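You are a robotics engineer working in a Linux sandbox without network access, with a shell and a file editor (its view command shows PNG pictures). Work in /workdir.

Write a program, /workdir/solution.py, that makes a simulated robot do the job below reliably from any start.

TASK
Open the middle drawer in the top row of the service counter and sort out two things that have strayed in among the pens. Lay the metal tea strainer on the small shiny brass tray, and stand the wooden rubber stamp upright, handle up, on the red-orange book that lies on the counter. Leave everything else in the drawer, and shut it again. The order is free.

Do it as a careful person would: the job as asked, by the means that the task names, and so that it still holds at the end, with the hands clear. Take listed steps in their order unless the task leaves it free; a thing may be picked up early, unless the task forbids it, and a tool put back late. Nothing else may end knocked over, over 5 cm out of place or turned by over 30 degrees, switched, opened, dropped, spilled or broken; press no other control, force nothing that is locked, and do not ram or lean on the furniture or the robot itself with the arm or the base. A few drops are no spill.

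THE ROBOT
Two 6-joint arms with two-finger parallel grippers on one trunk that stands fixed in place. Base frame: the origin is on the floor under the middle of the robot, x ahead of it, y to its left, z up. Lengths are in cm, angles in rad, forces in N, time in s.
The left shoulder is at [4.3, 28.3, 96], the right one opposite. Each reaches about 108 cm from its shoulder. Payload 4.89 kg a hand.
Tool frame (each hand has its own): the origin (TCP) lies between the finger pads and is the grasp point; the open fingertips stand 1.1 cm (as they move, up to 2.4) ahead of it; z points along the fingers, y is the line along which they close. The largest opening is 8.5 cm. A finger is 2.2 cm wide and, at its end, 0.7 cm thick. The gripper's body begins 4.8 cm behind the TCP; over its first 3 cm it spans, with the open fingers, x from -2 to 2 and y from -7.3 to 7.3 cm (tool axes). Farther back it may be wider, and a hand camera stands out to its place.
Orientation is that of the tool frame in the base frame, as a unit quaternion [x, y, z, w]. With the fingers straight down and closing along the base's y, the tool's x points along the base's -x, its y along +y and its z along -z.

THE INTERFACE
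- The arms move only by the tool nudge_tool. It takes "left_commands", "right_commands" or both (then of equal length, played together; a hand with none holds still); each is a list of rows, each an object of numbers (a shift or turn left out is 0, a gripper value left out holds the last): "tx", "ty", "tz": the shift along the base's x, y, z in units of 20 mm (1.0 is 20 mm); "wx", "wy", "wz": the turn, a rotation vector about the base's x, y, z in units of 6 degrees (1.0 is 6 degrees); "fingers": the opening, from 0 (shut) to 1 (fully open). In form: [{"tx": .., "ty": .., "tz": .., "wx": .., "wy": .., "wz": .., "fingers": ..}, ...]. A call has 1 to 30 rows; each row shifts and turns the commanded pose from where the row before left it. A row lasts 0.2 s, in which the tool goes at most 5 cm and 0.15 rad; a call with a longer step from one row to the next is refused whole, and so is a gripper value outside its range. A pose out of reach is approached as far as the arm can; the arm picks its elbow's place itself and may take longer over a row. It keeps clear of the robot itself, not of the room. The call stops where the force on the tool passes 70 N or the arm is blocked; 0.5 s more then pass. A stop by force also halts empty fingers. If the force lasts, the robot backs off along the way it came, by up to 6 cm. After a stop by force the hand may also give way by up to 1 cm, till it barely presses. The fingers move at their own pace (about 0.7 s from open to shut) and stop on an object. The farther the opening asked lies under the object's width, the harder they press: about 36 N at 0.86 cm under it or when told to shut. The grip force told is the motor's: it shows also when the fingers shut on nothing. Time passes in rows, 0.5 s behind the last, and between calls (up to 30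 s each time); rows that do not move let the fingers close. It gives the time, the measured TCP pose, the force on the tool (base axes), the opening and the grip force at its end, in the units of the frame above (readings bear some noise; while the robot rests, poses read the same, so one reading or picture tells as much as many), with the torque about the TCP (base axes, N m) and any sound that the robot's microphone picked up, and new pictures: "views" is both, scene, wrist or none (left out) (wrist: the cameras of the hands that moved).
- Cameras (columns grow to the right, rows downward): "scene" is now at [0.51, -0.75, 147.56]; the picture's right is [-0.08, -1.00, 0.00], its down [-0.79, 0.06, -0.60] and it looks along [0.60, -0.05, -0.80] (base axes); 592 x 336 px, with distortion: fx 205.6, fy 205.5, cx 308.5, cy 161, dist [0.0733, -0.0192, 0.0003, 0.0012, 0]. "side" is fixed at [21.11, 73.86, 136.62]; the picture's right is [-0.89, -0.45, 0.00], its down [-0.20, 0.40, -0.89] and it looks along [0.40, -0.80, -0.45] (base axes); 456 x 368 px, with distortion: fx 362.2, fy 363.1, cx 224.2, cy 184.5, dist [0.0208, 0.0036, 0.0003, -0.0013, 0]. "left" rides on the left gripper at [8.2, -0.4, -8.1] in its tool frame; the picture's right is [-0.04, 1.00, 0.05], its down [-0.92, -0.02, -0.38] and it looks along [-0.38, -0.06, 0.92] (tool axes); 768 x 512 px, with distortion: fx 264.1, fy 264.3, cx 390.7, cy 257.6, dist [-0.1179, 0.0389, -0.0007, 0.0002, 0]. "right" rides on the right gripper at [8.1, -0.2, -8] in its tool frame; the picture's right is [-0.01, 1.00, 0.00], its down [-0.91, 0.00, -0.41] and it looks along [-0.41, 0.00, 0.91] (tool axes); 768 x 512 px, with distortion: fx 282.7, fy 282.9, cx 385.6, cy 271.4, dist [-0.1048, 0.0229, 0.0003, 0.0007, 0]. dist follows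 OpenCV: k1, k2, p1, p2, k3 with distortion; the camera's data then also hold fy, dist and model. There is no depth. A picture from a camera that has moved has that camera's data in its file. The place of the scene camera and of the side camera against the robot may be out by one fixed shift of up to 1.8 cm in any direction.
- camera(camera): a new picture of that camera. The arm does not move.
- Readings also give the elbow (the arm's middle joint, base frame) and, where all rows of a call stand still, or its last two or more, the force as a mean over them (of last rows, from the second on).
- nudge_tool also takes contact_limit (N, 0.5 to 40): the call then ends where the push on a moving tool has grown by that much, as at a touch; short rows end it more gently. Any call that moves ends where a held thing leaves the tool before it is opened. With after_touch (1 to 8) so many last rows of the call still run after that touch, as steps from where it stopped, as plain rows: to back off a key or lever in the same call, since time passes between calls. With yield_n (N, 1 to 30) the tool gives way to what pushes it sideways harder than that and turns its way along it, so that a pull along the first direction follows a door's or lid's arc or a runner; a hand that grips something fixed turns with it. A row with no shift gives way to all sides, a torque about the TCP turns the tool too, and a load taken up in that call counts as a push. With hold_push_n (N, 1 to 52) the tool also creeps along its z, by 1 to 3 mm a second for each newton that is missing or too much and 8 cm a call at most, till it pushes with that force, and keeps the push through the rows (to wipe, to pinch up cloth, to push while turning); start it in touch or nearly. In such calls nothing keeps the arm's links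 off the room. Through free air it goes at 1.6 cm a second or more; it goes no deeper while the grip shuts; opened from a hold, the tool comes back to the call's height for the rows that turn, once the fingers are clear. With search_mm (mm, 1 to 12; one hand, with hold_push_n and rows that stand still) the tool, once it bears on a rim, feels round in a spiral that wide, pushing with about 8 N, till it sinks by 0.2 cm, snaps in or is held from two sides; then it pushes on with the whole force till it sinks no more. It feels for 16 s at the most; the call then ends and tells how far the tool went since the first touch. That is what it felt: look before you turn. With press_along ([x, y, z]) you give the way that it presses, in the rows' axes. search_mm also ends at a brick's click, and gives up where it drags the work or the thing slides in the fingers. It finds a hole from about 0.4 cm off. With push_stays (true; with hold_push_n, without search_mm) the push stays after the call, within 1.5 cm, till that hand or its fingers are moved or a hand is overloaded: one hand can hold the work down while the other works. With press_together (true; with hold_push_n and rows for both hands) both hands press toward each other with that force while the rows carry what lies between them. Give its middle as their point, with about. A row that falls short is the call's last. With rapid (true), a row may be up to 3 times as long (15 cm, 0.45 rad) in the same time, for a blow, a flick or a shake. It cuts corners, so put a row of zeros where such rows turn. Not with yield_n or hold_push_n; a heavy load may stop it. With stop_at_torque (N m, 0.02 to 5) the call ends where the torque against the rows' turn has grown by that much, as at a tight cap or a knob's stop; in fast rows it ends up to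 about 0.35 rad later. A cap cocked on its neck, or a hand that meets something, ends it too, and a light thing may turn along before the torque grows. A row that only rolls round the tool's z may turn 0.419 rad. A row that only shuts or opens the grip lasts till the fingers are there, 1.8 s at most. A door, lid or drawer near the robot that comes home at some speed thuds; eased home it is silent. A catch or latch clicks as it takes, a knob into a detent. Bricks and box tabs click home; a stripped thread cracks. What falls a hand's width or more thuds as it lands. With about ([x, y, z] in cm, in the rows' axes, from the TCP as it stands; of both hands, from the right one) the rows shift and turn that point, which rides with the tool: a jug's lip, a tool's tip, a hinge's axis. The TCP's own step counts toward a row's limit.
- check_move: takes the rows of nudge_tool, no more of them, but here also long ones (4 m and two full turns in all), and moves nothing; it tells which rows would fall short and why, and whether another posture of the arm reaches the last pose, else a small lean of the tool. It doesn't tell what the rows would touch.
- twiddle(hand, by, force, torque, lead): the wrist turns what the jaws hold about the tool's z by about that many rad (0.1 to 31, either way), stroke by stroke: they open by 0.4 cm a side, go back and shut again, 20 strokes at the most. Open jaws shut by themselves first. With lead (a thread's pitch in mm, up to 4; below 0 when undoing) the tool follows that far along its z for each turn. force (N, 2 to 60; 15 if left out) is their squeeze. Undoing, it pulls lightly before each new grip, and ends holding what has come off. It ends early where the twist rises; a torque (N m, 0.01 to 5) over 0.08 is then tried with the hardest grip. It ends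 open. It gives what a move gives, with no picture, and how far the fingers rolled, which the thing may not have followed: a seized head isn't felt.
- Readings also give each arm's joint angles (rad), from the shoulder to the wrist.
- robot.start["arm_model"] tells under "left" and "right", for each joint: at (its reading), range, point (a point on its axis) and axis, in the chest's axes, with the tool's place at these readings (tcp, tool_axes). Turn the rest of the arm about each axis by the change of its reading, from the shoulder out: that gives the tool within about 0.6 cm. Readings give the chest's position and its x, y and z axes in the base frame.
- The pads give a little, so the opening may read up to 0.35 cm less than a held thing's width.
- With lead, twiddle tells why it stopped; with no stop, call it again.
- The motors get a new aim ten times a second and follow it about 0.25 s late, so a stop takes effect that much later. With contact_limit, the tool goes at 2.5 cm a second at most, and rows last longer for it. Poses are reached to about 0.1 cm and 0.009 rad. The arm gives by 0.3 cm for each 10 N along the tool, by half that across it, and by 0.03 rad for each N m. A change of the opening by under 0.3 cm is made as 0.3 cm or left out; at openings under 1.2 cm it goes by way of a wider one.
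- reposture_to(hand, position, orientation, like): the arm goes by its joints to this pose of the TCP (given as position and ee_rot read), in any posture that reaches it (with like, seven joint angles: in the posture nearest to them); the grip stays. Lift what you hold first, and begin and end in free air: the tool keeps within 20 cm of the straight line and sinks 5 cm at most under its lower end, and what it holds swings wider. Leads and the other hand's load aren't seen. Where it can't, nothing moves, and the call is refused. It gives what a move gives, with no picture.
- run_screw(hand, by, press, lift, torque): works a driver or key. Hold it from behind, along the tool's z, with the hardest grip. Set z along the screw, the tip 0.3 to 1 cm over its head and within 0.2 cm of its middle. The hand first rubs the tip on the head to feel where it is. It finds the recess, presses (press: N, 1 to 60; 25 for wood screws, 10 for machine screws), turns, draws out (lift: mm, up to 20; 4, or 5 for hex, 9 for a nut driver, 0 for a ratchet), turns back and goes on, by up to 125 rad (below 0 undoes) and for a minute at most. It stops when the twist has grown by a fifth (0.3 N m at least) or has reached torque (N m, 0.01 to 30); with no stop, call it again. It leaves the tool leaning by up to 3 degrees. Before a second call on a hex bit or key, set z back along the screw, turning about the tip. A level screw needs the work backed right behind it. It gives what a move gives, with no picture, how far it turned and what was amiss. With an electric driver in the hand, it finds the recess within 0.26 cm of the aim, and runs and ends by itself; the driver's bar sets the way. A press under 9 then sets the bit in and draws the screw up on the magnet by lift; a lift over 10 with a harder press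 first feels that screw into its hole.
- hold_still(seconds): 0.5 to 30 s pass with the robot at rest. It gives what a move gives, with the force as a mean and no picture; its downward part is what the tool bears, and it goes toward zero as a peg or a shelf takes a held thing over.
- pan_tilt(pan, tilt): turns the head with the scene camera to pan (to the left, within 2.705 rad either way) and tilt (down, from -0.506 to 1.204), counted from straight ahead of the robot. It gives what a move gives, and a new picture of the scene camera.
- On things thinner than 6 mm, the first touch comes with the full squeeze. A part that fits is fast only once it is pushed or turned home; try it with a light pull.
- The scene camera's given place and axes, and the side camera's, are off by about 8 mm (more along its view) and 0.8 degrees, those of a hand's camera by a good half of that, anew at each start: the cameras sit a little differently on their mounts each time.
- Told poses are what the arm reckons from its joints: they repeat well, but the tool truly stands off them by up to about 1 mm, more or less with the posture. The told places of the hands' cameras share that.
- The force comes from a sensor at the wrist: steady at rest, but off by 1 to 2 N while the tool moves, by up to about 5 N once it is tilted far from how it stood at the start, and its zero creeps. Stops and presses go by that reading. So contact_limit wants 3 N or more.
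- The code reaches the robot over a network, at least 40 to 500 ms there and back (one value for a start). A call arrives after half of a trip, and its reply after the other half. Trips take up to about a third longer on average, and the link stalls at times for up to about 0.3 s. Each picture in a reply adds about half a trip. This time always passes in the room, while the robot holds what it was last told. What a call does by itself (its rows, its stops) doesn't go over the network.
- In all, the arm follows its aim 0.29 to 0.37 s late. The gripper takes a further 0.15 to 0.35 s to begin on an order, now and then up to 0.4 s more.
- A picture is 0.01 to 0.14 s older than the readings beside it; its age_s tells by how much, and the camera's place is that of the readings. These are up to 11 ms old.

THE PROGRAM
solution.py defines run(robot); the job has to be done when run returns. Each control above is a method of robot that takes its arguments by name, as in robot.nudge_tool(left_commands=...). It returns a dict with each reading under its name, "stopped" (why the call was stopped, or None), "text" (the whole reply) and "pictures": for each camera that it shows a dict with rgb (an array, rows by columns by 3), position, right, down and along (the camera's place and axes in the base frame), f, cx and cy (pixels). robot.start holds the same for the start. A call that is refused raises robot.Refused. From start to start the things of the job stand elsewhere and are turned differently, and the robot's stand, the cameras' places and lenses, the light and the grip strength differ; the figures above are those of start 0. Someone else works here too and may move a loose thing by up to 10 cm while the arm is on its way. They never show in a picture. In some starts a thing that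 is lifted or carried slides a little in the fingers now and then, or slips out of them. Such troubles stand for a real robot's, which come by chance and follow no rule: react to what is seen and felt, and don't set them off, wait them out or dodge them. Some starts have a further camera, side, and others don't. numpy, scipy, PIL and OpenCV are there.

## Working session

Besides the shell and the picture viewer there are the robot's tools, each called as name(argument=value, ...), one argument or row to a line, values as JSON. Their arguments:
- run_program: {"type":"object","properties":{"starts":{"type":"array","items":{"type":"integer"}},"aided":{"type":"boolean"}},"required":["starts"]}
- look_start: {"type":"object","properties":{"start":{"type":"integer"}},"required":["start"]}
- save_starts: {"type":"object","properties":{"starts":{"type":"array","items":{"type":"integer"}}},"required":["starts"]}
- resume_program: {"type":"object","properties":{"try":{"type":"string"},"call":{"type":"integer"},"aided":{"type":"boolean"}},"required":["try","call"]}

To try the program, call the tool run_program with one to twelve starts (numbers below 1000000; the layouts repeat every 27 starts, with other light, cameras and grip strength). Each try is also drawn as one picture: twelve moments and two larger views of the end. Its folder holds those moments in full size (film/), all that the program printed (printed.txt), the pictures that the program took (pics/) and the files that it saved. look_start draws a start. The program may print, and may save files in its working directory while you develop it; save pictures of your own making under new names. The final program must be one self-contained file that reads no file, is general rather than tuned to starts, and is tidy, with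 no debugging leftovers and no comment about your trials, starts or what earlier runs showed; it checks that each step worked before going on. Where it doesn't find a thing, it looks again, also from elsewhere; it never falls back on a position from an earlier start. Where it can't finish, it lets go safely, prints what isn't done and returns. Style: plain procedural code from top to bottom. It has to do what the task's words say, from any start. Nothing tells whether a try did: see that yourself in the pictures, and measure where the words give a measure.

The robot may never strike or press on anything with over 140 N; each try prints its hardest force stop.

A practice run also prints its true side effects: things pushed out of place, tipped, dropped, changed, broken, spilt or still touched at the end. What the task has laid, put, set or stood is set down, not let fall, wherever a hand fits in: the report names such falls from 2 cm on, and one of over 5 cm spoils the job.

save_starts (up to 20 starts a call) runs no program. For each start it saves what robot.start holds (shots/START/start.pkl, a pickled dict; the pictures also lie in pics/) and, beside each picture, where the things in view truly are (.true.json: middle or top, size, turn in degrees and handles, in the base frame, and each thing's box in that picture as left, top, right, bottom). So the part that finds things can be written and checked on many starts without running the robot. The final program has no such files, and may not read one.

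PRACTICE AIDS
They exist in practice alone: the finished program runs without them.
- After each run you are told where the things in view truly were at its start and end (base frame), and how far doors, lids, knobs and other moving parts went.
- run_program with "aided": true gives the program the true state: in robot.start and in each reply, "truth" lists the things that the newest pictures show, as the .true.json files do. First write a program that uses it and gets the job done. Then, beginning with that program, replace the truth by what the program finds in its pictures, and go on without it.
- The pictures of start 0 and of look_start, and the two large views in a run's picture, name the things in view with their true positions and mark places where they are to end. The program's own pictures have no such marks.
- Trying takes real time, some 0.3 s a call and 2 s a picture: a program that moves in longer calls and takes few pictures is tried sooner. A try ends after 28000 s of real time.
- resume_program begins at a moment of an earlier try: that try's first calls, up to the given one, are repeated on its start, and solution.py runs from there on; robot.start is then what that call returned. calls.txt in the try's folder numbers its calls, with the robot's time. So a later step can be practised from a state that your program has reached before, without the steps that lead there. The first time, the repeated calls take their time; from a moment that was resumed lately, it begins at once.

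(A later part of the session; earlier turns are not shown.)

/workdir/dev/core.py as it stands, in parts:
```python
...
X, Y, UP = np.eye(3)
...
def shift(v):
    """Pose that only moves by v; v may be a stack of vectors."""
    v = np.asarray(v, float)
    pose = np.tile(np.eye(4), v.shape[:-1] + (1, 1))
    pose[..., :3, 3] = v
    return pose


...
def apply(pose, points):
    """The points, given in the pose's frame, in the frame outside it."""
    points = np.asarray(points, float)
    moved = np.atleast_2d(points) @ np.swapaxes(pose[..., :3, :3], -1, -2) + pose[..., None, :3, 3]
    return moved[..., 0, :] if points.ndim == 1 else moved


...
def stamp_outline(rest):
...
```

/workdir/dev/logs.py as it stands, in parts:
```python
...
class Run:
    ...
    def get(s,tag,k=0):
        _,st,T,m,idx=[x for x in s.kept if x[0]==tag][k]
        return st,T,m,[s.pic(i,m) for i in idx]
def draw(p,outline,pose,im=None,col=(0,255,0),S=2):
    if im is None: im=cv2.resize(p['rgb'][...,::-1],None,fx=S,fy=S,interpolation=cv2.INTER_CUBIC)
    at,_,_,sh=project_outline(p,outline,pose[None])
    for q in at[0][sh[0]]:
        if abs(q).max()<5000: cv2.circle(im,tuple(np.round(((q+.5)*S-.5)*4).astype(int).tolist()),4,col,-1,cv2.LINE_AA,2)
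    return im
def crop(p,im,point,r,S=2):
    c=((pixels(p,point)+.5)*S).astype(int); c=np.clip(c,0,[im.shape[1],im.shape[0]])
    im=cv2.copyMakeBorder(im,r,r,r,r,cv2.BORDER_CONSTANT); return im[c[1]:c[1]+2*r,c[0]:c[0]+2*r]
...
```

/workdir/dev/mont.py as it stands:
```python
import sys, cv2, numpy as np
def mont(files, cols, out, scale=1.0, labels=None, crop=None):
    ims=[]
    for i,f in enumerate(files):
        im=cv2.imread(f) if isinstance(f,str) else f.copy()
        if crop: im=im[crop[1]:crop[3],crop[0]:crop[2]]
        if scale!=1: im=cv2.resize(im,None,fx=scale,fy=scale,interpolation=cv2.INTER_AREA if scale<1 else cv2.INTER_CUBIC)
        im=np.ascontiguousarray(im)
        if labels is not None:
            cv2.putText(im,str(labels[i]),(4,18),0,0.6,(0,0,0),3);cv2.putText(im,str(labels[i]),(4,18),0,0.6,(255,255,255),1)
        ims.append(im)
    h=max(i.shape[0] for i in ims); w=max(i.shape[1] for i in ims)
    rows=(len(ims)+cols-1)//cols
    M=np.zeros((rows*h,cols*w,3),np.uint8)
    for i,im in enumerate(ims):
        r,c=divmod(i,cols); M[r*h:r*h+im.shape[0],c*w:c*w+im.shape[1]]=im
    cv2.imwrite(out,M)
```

View /workdir/dev/m0.png

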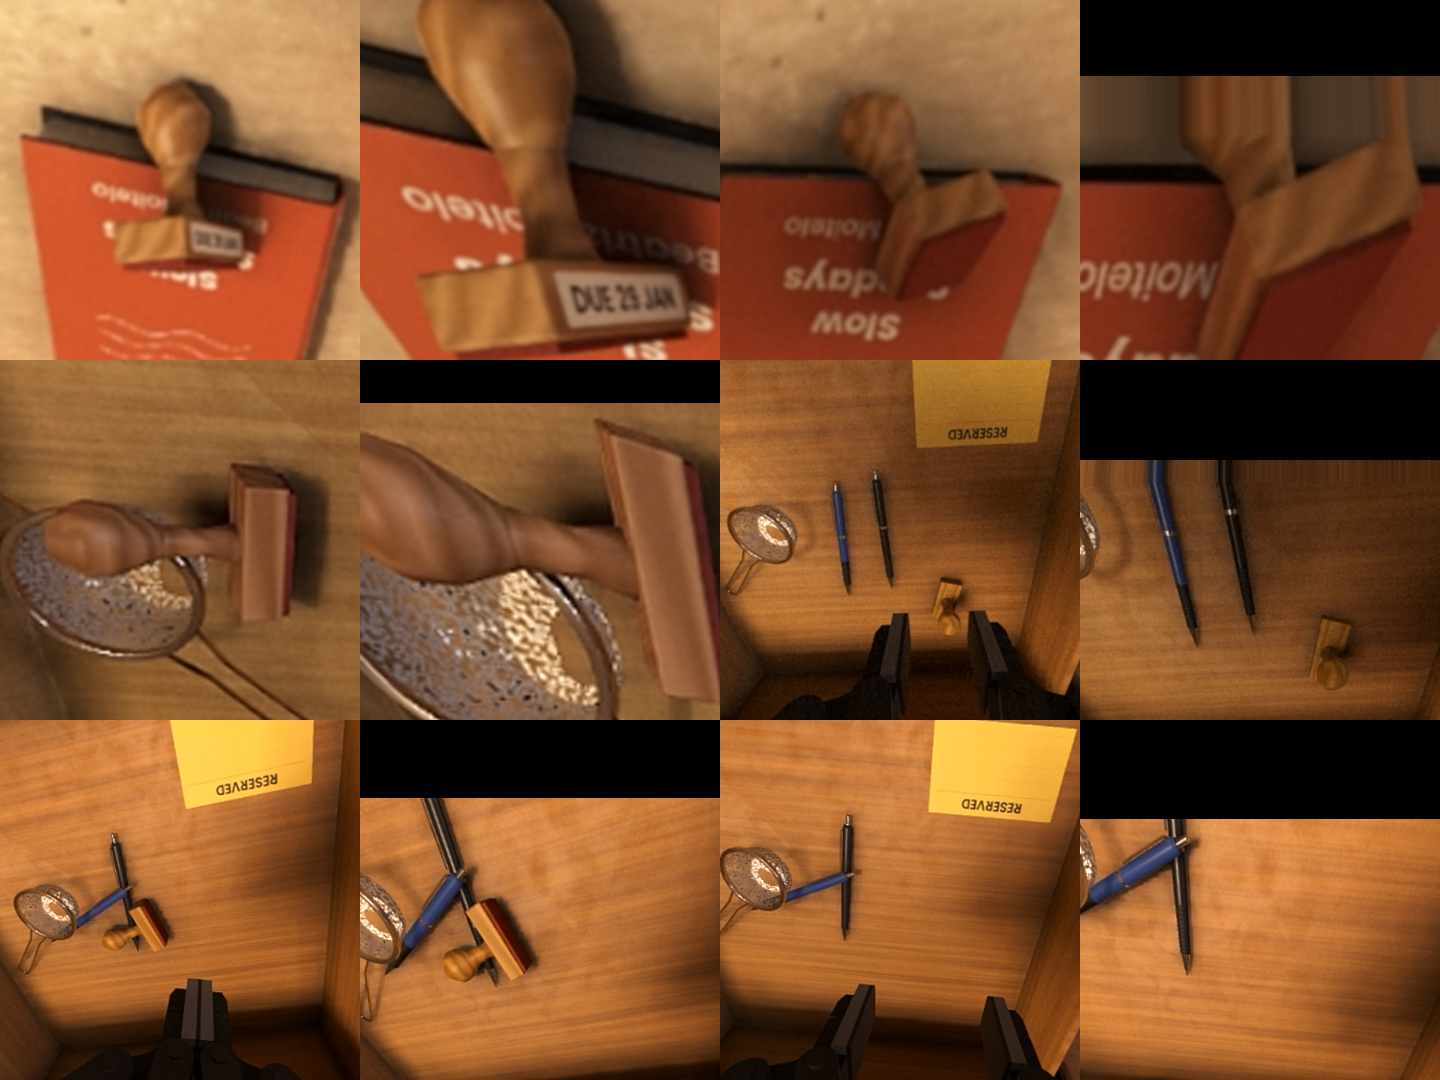

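```bash
cd /workdir/dev && grep -a "still stamp\|fit stamp" ../runs/014_start7/printed.txt | sed -n '2,3p;13,18p' | cut -c1-150; cat > t29.py <<'E'
from logs import *
ims=[]
r=Run('014_start7')
for k in (0,1,8,9):
    st,T,m,ps=r.get('still stamp',k); P=st['things']['stamp']; p=ps[0]; lie=shift(-P[:3,3])@P
    ims.append(crop(p,draw(p,stamp_outline(lie),shift(P[:3,3]),S=1.5),apply(P,4*UP),180,1.5))
mont(ims,4,'m0.png',1)
E
python3 t29.py
```

```text
NOTE 74 still stamp <[47.73 -5.9  58.99] yaw 1.4 tilt 0.0> 0.35  TRUE [47.8, -5.9, 62.9] 1.0 0
NOTE 76 still stamp <[47.61 -5.9  58.99] yaw 2.0 tilt 0.0> 0.14  TRUE [47.8, -5.9, 62.9] 1.0 0
NOTE 173 fit stamp <[77.88 32.45 87.14] yaw -77.9 tilt 91.5> 0.41 (0.17 0.15 0.41)  TRUE [74.0, 31.7, 87.1] 102.0 90
NOTE 177 still stamp <[77.36 32.4  87.14] yaw -76.9 tilt 91.5> 0.38  TRUE [74.0, 31.7, 87.1] 102.0 90
NOTE 179 still stamp <[76.86 33.07 87.14] yaw -77.2 tilt 91.5> -0.07  TRUE [77.8, 36.3, 87.1] 102.0 90
NOTE 192 fit stamp <[81.66 37.16 87.14] yaw -78.2 tilt 91.5> 0.38 (0.12 0.10 0.38)  TRUE [77.8, 36.3, 87.1] 102.0 90
NOTE 196 still stamp <[81.44 37.11 87.14] yaw -77.8 tilt 91.5> 0.54  TRUE [77.8, 36.3, 87.1] 102.0 90
NOTE 198 still stamp <[81.56 37.08 87.14] yaw -79.0 tilt 91.5> 0.52  TRUE [77.8, 36.3, 87.1] 102.0 90
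```

View /workdir/dev/m0.png

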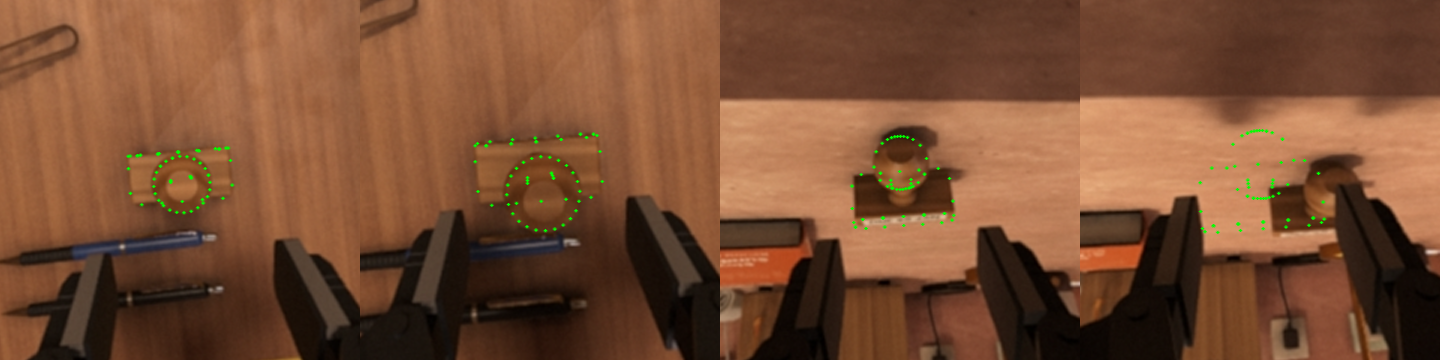

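```bash
cd /workdir && ls dev dev/parts && wc -l dev/parts/*.py && cat dev/build.py
```

```text
dev:
ba.py
brief.sh
build.py
cases.pkl
cases.py
core.py
debug.py
e1.py
e2.py
e3.py
e4.py
e5.py
edit.py
exp_head.py
fp0.pkl
fp1.pkl
geo.py
hook.py
logs.py
m0.png
m1.png
m2.png
mock.py
mont.py
notes.sh
o0.txt
o1.txt
parts
parts_v12
sum.py
t1.py
t10.py
t11.py
t12.py
t13.py
t14.py
t15.py
t16.py
t17.py
t18.py
t19.py
t2.py
t20.py
t21.py
t22.py
t23.py
t24.py
t25.py
t26.py
t27.py
t28.py
t29.py
t3.py
t4.py
t5.py
t5b.py
t6.py
t7.py
t8.py
t9.py

dev/parts:
10_head.py
20_pictures.py
30_outlines.py
40_counter.py
50_body.py
55_room.py
60_survey.py
70_drawer.py
75_things.py
80_move.py
90_run.py
  102 dev/parts/10_head.py
  141 dev/parts/20_pictures.py
  147 dev/parts/30_outlines.py
   81 dev/parts/40_counter.py
   62 dev/parts/50_body.py
  243 dev/parts/55_room.py
   46 dev/parts/60_survey.py
   96 dev/parts/70_drawer.py
  102 dev/parts/75_things.py
  210 dev/parts/80_move.py
   33 dev/parts/90_run.py
 1263 total
import glob,sys
src=''.join(open(f).read() for f in sorted(glob.glob('/workdir/dev/parts/*.py'))).rstrip()+'\n'
open('/workdir/dev/core.py','w').write(src)
if len(sys.argv)>1:
    if sys.argv[1]!='final': src+='\n\n'+''.join(open('/workdir/dev/'+a+'.py').read() for a in sys.argv[1:])
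    open('/workdir/solution.py','w').write(src)
```

```bash
cd /workdir && cat dev/parts/10_head.py dev/parts/20_pictures.py dev/parts/30_outlines.py
```

```text
"""Take the tea strainer and the rubber stamp out of the middle top drawer, put them away, shut it.

Lengths are in cm. A pose is a 4 x 4 matrix in the base frame. The counter's frame has its origin in
the middle of the top's front edge, x into the counter, y to the left, z up. Things are found by
fitting their outlines to the edges in several pictures; every move is checked against a box model
of the furniture before it is made.
"""
import itertools

import cv2
import numpy as np
from scipy import ndimage
from scipy.optimize import least_squares
from scipy.spatial.transform import Rotation

X, Y, UP = np.eye(3)
HANDS = ("left", "right")
SIDE = {"left": 1, "right": -1}

# The furniture, in the counter's frame with the drawer shut.
COUNTER_WIDTH = 161.6
USUAL_COUNTER_HEIGHT = 85.0
SLAB = 7.8
HANDLE = np.array([-3.6, 0.0, -15.7])
BAR = 1.16
TRAVEL = 39.4
DRAWER_FLOOR = -26.6
DRAWER_INSIDE = (3.7, 49.5, 22.9)
WALL_TOP = -14.7
WALL = 1.2

# The things. A stamp's frame lies in its foot; a strainer's in the middle of its wires, x toward the bowl.
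GOES_ON = {"stamp": "book", "strainer": "tray"}
SIZE = {"book": np.array([20.9, 13.8, 2.4]), "tray": np.array([21.6, 13.6, 1.3])}
TOP = {"book": 2.4, "tray": 0.4}
BLOCK = (6.2, 3.0, 1.95)
KNOB_HEIGHT, KNOB_RADIUS = 6.35, 1.38
RING_AT, RING_RADIUS = 4.6, 3.4
BALLS = {
    "stamp": np.array([(x, y, 1, 1.0) for x in (-2.3, 0, 2.3) for y in (-0.7, 0.7)] + [(0, 0, 3.6, 1), (0, 0, 6.35, 1.45)]),
    "strainer": np.array([(x, 0, 0, 0.8) for x in (-8.5, -6.4, -4.3, -2.2, 0, 8.5)] + [(RING_AT, 0, -0.3, 3.4)]),
}
BOXES = {
    "book": [((-10.5, -7, 0), (10.5, 7, 2.4))],
    "tray": [((-11, -7, 0), (11, 7, 0.4)), ((-11, 6.6, 0), (11, 7, 1.4)), ((-11, -7, 0), (11, -6.6, 1.4)),
             ((10.6, -7, 0), (11, 7, 1.4)), ((-11, -7, 0), (-10.6, 7, 1.4))],
    "stamp": [((-3.1, -1.5, 0), (3.1, 1.5, 2)), ((-1.3, -1.3, 2), (1.3, 1.3, 7.8))],
    "strainer": [((-9.2, -0.9, -0.2), (9.2, 0.9, 0.2)), ((1.4, -3.2, -3.1), (7.8, 3.2, 0.3))],
}

# Outline scores: to take a fit without looking farther, to take it at all, and to confirm a known place.
SURE = {"stamp": 0.25, "strainer": 0.3}
LIKELY = {"stamp": 0.2, "strainer": 0.24, "book": 0.3, "tray": 0.3}
STILL = {"stamp": 0.2, "strainer": 0.3, "book": 0.3, "tray": 0.35}

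APPROACH = 8.0
HOVER = 5.0


# ---------------------------------------------------------------- geometry

def unit(v):
    v = np.asarray(v)
    return v / np.maximum(np.linalg.norm(v, axis=-1, keepdims=True), 1e-9)


def shift(v):
    """Pose that only moves by v; v may be a stack of vectors."""
    v = np.asarray(v, float)
    pose = np.tile(np.eye(4), v.shape[:-1] + (1, 1))
    pose[..., :3, 3] = v
    return pose


def turn(v):
    """Pose that only turns by the rotation vector v, in degrees; v may be a stack of vectors."""
    v = np.asarray(v, float)
    pose = shift(np.zeros_like(v))
    pose[..., :3, :3] = Rotation.from_rotvec(np.radians(v)).as_matrix()
    return pose


def apply(pose, points):
    """The points, given in the pose's frame, in the frame outside it."""
    points = np.asarray(points, float)
    moved = np.atleast_2d(points) @ np.swapaxes(pose[..., :3, :3], -1, -2) + pose[..., None, :3, 3]
    return moved[..., 0, :] if points.ndim == 1 else moved


def inside(pose, points):
    """The points in the pose's own frame."""
    return apply(np.linalg.inv(pose), points)


def grid(*axes):
    return np.stack(np.meshgrid(*axes, indexing="ij"), -1)


def angle_between(a, b):
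    return np.degrees(Rotation.from_matrix(b[:3, :3] @ a[:3, :3].T).magnitude())


# ---------------------------------------------------------------- pictures

def prepare(name, raw, readings):
    """A picture without lens distortion, with its edge directions and a mask of what is not gripper."""
    rows, cols = raw["rgb"].shape[:2]
    lens = np.array([[raw["f"], 0, raw["cx"]], [0, raw.get("fy", raw["f"]), raw["cy"]], [0, 0, 1.0]])
    pad = np.array([cols // 12, rows // 14]) * (name in HANDS)
    centre = lens[:2, 2] + pad
    pinhole = np.array([[raw["f"], 0, centre[0]], [0, raw["f"], centre[1]], [0, 0, 1.0]])
    maps = cv2.initUndistortRectifyMap(lens, np.asarray(raw.get("dist", np.zeros(5)), float), None, pinhole,
                                       (int(cols + 2 * pad[0]), int(rows + 2 * pad[1])), cv2.CV_32FC1)
    told = shift(raw["position"])
    told[:3, :3] = Rotation.from_matrix(np.transpose([raw["right"], raw["down"], raw["along"]])).as_matrix()
    rgb = cv2.remap(np.ascontiguousarray(raw["rgb"]), *maps, cv2.INTER_CUBIC, borderMode=cv2.BORDER_REPLICATE)
    free = (maps[0] > 2) & (maps[0] < cols - 3) & (maps[1] > 2) & (maps[1] < rows - 3)
    picture = {"name": name, "rgb": rgb, "f": raw["f"], "centre": centre, "told": told, "pose": told,
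               "free": free.astype(np.uint8), "edges": edge_directions(rgb) * free[..., None]}
    if name in HANDS:
        picture.update(tool=tool_pose(readings, name), width=readings[name + "_width"])
    return picture


def log_colours(rgb, blur):
    return np.log(cv2.GaussianBlur(rgb.astype(np.float32), (0, 0), blur) + 12)


def edge_directions(rgb):
    """Per pixel, cosine and sine of twice the gradient's angle, scaled from 0 (grain) to 1 (clear edge)."""
    colours = log_colours(rgb, 0.8)
    gx, gy = cv2.Sobel(colours, -1, 1, 0), cv2.Sobel(colours, -1, 0, 1)
    tensor = np.dstack([(gx * gx - gy * gy).sum(2), (2 * gx * gy).sum(2), (gx * gx + gy * gy).sum(2)])
    tensor = cv2.GaussianBlur(tensor, (0, 0), 0.8)
    strength = np.sqrt(tensor[..., 2:]) + 1e-4
    return tensor[..., :2] / (strength * (strength + 2 * np.median(strength)))


def pixels(picture, points):
    """Columns and rows of base-frame points; points behind the camera land far outside."""
    seen = (np.asarray(points) - picture["pose"][:3, 3]) @ picture["pose"][:3, :3]
    at = seen[..., :2] / np.maximum(seen[..., 2:], 0.5) * picture["f"] + picture["centre"]
    return np.where(seen[..., 2:] > 0.5, at, -1e4).astype(np.float32)


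def sample(image, at):
    """The image's values at a two-dimensional array of pixel places."""
    return cv2.remap(image, np.ascontiguousarray(at, np.float32), None, cv2.INTER_LINEAR)


def blank_out(picture, balls):
    """Marks what the balls (x, y, z, radius) hide, so that no edge there counts."""
    for ball in balls:
        ray = ball[:3] - picture["pose"][:3, 3]
        if ray @ picture["pose"][:3, 2] > ball[3] + 0.6:
            across = unit(np.cross(ray, picture["pose"][:3, 0]))
            angles = np.linspace(0, 2 * np.pi, 12, endpoint=False)[:, None]
            rim = ball[:3] + 1.1 * ball[3] * (np.cos(angles) * across + np.sin(angles) * np.cross(unit(ray), across))
            cv2.fillConvexPoly(picture["free"], pixels(picture, rim).astype(np.int32), 0)
    picture["edges"] *= picture["free"][..., None]


def tool_pose(readings, hand):
    pose = shift(readings[hand + "_position"])
    pose[:3, :3] = Rotation.from_quat(readings[hand + "_ee_rot"]).as_matrix()
    return pose


# ---------------------------------------------------------------- the hand cameras' true mounts

def pad_edges(width):
    """Points on the finger pads' outlines as a hand's camera sees them, and points just beside them."""
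    y = width / 2 + 0.03
    lines = [((0.87, y + 0.15, 1.1), (0.87, y + 0.55, 1.1), (0.07, 0, 0.06)),
             ((0.6, y, 1.1), (-0.6, y, 1.1), (0, -0.1, 0)),
             ((-1.1, y, 0.2), (-1.1, y, -2.3), (0, -0.1, 0))]
    on = np.concatenate([np.linspace(a, b, 5) * [1, s, 1] for a, b, _ in lines for s in (1, -1)])
    out = np.concatenate([np.tile(o, (5, 1)) * [1, s, 1] for _, _, o in lines for s in (1, -1)])
    return on, out


def measure_pads(pictures):
    """Where the pads' outlines truly lie in pictures with open fingers: points, pixels, and normals."""
    opened = [p for p in pictures if p["width"] > 8.3]
    first = dict(opened[0], pose=opened[0]["told"])
    light = np.mean([cv2.GaussianBlur(p["rgb"].mean(2).astype(np.float32), (0, 0), 0.7) for p in opened], 0)
    on, out = pad_edges(np.mean([p["width"] for p in opened]))
    steps = np.arange(-1.2, 1.21, 0.08)
    tries = on + grid(steps, steps, steps).reshape(-1, 1, 3)
    beside, within = (sample(light, pixels(first, apply(first["tool"], tries + s * out))) for s in (1, -1))
    best = tries[np.argmax(np.log((beside + 12) / (within + 12)).mean(1))]
    at = pixels(first, apply(first["tool"], best))
    along = np.repeat(unit(at[4::5] - at[::5]), 5, 0)
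    normal = along[:, ::-1] * [1, -1]
    normal *= np.sign(((pixels(first, apply(first["tool"], best + out)) - at) * normal).sum(1, keepdims=True))
    offsets = np.arange(-3.5, 3.51, 0.25)
    rise = np.maximum(np.gradient(sample(light, at[:, None] + offsets[:, None] * normal[:, None]), axis=1), 1e-3) ** 3
    return first, apply(first["tool"], on), at + normal * (rise @ offsets / rise.sum(1))[:, None], normal


def matched_rays(pictures):
    """For pairs of pictures, the rays (in the cameras' axes) of the details that both show."""
    sift = cv2.SIFT_create(1500, contrastThreshold=0.01)
    for picture in pictures:
        if "rays" not in picture:
            grey = cv2.createCLAHE(2.0, (6, 4)).apply(cv2.cvtColor(picture["rgb"], cv2.COLOR_RGB2GRAY))
            spots, picture["details"] = sift.detectAndCompute(grey, cv2.erode(picture["free"], np.ones((9, 9))))
            at = (np.reshape([s.pt for s in spots], (-1, 2)) - 0.25 - picture["centre"]) / picture["f"]
            picture["rays"] = unit(np.c_[at, np.ones(len(at))])
    pairs = []
    for a, b in itertools.combinations([p for p in pictures if len(p["rays"]) > 10], 2):
        if np.linalg.norm(a["told"][:3, 3] - b["told"][:3, 3]) > 4:
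            nearest = cv2.BFMatcher().knnMatch(a["details"], b["details"], k=2)
            good = np.array([(m.queryIdx, m.trainIdx) for m, n in nearest if m.distance < 0.75 * n.distance])
            if len(good) > 5:
                pairs.append((a, b, a["rays"][good[:, 0]], b["rays"][good[:, 1]]))
    return pairs


def fit_mount(pictures):
    """The correction to a hand camera's told pose that makes its pictures agree with each other and the pads."""
    first, pad_points, pad_pixels, pad_normals = measure_pads(pictures)
    pairs = matched_rays(pictures)

    def misfit(x):
        mount = shift(x[:3]) @ turn(x[3:])
        off = pixels(dict(first, pose=first["told"] @ mount), pad_points) - pad_pixels
        parts = [0.7 * x, 0.7 * (off * pad_normals).sum(1)]
        for a, b, rays_a, rays_b in pairs:
            pose_a, pose_b = a["told"] @ mount, b["told"] @ mount
            rays_a, rays_b = rays_a @ pose_a[:3, :3].T, rays_b @ pose_b[:3, :3].T
            plane_a, plane_b = (np.cross(pose_a[:3, 3] - pose_b[:3, 3], r) for r in (rays_a, rays_b))
            parts.append(a["f"] * (plane_a * rays_b).sum(1) / np.sqrt((plane_a ** 2 + plane_b ** 2).sum(1)))
        return np.concatenate(parts)

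    x = np.zeros(6)
    keep = np.abs(misfit(x)) < 8
    keep[:6 + len(pad_points)] = True
    for loss, scale in (("soft_l1", 1.0), ("cauchy", 0.7)):
        x = least_squares(lambda v: misfit(v - 1)[keep], x + 1, loss=loss, f_scale=scale, diff_step=0.01).x - 1
    return shift(x[:3]) @ turn(x[3:])


# ---------------------------------------------------------------- outlines and their fit to pictures
# An outline is an array of rows: a point, the edge's direction there, the normal of the face that has to
# look at the camera (zero if the edge always shows), and for round parts the radius to the silhouette.

def stroke(a, b, count, facing=(0, 0, 0), radius=0.0):
    a, b = np.asarray(a, float), np.asarray(b, float)
    points = a + (np.arange(count)[:, None] + 0.5) / count * (b - a)
    return np.c_[points, np.tile(np.r_[unit(b - a), facing, radius], (count, 1))]


def rod(a, b, count, radius):
    return np.vstack([stroke(a, b, count, radius=radius), stroke(b, a, count, radius=radius)])


def circle(centre, radius, count, bulge=0.0):
    spins = turn(np.arange(count)[:, None] * 360 / count * UP)
    return np.c_[centre + radius * spins[:, :3, 0], spins[:, :3, 1], np.tile([0, 0, 0, bulge], (count, 1))]


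def rectangle(centre, u, v, gap, facing=(0, 0, 0)):
    corners = [centre + u + v, centre - u + v, centre - u - v, centre + u - v]
    return np.vstack([stroke(a, b, max(1, round(np.linalg.norm(b - a) / gap)), facing)
                      for a, b in zip(corners, corners[1:] + corners[:1])])


def posed(pose, outline):
    return np.c_[apply(pose, outline[:, :3]), outline[:, 3:6] @ pose[:3, :3].T, outline[:, 6:9] @ pose[:3, :3].T,
                 outline[:, 9]]


def counter_outline():
    end = COUNTER_WIDTH / 2
    return np.vstack([stroke((0, -end, -0.1), (0, end, -0.1), 100), stroke((0, -end, -SLAB), (0, end, -SLAB), 30, -X),
                      stroke((0, end, 0), (22, end, 0), 25), stroke((0, -end, 0), (22, -end, 0), 25)])


def handle_outline():
    return np.vstack([rod((0, -6.3, 0), (0, 6.3, 0), 14, BAR / 2)]
                     + [rod((1.2, y, 0), (3.4, y, 0), 5, BAR / 2) for y in (-8, 8)])


def slab_outline(size):
    """The upper edges of a book or a tray, and the feet of the sides that look at the camera."""
    u, v = size[0] / 2 * X, size[1] / 2 * Y
    feet = [stroke(a - b, a + b, round(np.linalg.norm(b) / 0.6), unit(a)) for a, b in ((u, v), (-u, v), (v, u), (-v, u))]
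    return np.vstack(feet + [rectangle(size[2] * UP, u, v, 1.2)])


def stamp_outline(rest):
    half = np.diag(BLOCK) / 2
    faces = [rectangle(half[2] + s * half[i], half[i - 1], half[i - 2], 1.3, s * np.eye(3)[i])
             for i in range(3) for s in (1, -1) if s * rest[2, i] > -0.7]
    neck = [rod((0, 0, 2.6), (0, 0, 4.4), 3, 0.58)]
    knob = circle(apply(rest, KNOB_HEIGHT * UP), 0, 24, bulge=KNOB_RADIUS)
    return np.vstack([posed(rest, np.vstack(faces + neck)), knob])


def strainer_outline(rest):
    wires = [stroke((x0, s * y0, 0), (x1, s * y1, 0), count) for s in (1, -1) for x0, y0, x1, y1, count in
             ((-8.6, 0.75, -0.8, 0.57, 11), (-0.8, 0.57, 1.1, 0.92, 2), (8.2, 0.75, 8.9, 0.7, 1))]
    ends = [stroke((x, -0.4, 0), (x, 0.4, 0), 2) for x in (-9.15, 9.15)]
    rings = [circle(RING_AT * X, RING_RADIUS, 28), circle(RING_AT * X, RING_RADIUS - 0.4, 14)]
    return posed(rest, np.vstack(wires + ends + rings))


def project_outline(picture, outline, poses):
    """Pixels, doubled normal angle (cosine, sine) and visibility of the outline's points, for each pose."""
    to_camera = (np.linalg.inv(picture["pose"]) @ poses).astype(np.float32)
    rows = np.ascontiguousarray(np.swapaxes(to_camera[:, :3, :3], 0, 1))
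    outline = outline.astype(np.float32)
    x, y, z = rows @ outline[:, :3].T + to_camera[:, :3, 3].T[..., None]
    tx, ty, tz = rows @ outline[:, 3:6].T
    fx, fy, fz = rows @ outline[:, 6:9].T
    shows = (fx * x + fy * y + fz * z <= 0) & (z > 2)
    nx, ny, nz = y * tz - z * ty, z * tx - x * tz, x * ty - y * tx
    flat = nx * nx + ny * ny + 1e-9
    out = outline[:, 9] / np.sqrt(flat + nz * nz)
    zoom = np.float32(picture["f"]) / np.maximum(z + out * nz, 1)
    at = np.dstack([(x + out * nx) * zoom, (y + out * ny) * zoom]) + picture["centre"].astype(np.float32)
    return at, (nx * nx - ny * ny) / flat, 2 * nx * ny / flat, shows


def agreement(pictures, outline, poses, blur=0.0):
    """How well the pictures' edges run along the outline at each pose: about 0 for chance, 1 at best.

    With blur (cm) the edges are smeared, so that poses that far off still score.
    """
    total, seen, wanted = np.zeros((3, len(poses)))
    for picture in pictures:
        edges = picture["edges"]
        smear = blur * picture["f"] / np.linalg.norm(poses[:, :3, 3].mean(0) - picture["pose"][:3, 3])
        if smear > 0.6:
            edges = cv2.GaussianBlur(edges, (0, 0), smear)
        for first in range(0, len(poses), 500):
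            part = slice(first, first + 500)
            at, cosine, sine, shows = project_outline(picture, outline, poses[part])
            found = sample(edges, at)
            total[part] += ((found[..., 0] * cosine + found[..., 1] * sine) * shows).sum(1)
            seen[part] += (sample(picture["free"], at) * shows).sum(1)
            wanted[part] += shows.sum(1)
    return total / np.maximum(seen, 0.6 * wanted + 1)


def polish(pictures, outline, pose, reach):
    """The best pose near the given one and its score; reach is x, y, z (cm) and three turns (degrees), own axes."""
    free = np.flatnonzero(reach)
    pattern = grid(*[np.linspace(-1, 1, 5 if len(free) < 4 else 3)] * len(free)).reshape(-1, len(free))
    steps = np.zeros((len(pattern), 6))
    steps[:, free] = pattern[np.argsort(np.abs(pattern).sum(1))] * np.asarray(reach)[free]
    for scale in (1, 0.5, 0.25, 0.1) if len(free) < 4 else (0.7, 0.5, 0.35, 0.25, 0.17, 0.11, 0.07, 0.04):
        poses = pose @ shift(scale * steps[:, :3]) @ turn(scale * steps[:, 3:])
        scores = agreement(pictures, outline, poses, 0.3 * scale * max(reach[:3]) * (scale > 0.2))
        pose = poses[np.argmax(scores)]
    return pose, scores.max()


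def evidence(pictures, outline, pose, earlier):
    """The agreement at a pose, less what any crowd of edges would give, and what earlier pictures showed already."""
    crowd = agreement(pictures, outline, pose[None], 0.8) + np.maximum(agreement(earlier, outline, pose[None]), 0)
    return (agreement(pictures, outline, pose[None]) - crowd / 2)[0]


def search(pictures, outline, poses, gap, earlier=()):
    """The best fit among level poses that lie on a grid with this gap, and the evidence for it."""
    scores = agreement(pictures, outline, poses, 0.35 * gap)
    leading = np.argsort(-scores)[:4000]
    poses = poses[leading]
    scores = scores[leading] - 0.7 * np.maximum(agreement(earlier, outline, poses, 0.35 * gap), 0)
    fits = []
    for _ in range(4):
        best = poses[np.argmax(scores)]
        pose = polish(pictures, outline, best, (gap, gap, 0, 0, 0, 6))[0]
        fits.append((pose, evidence(pictures, outline, pose, earlier)))
        alike = (np.linalg.norm(poses[:, :3, 3] - best[:3, 3], axis=1) < 2.5) & (poses[:, :3, 0] @ best[:3, 0] > 0.9)
        scores[alike] = -1
    return best_fit(fits)


def best_fit(fits):
    return max(fits, key=lambda fit: fit[1])


def spun(frame, spots, yaws):
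    """Poses at each of the spots in the frame, with each of the turns about its z."""
    return (frame @ shift(spots).reshape(-1, 1, 4, 4) @ turn(np.outer(yaws, UP))).reshape(-1, 4, 4)
```

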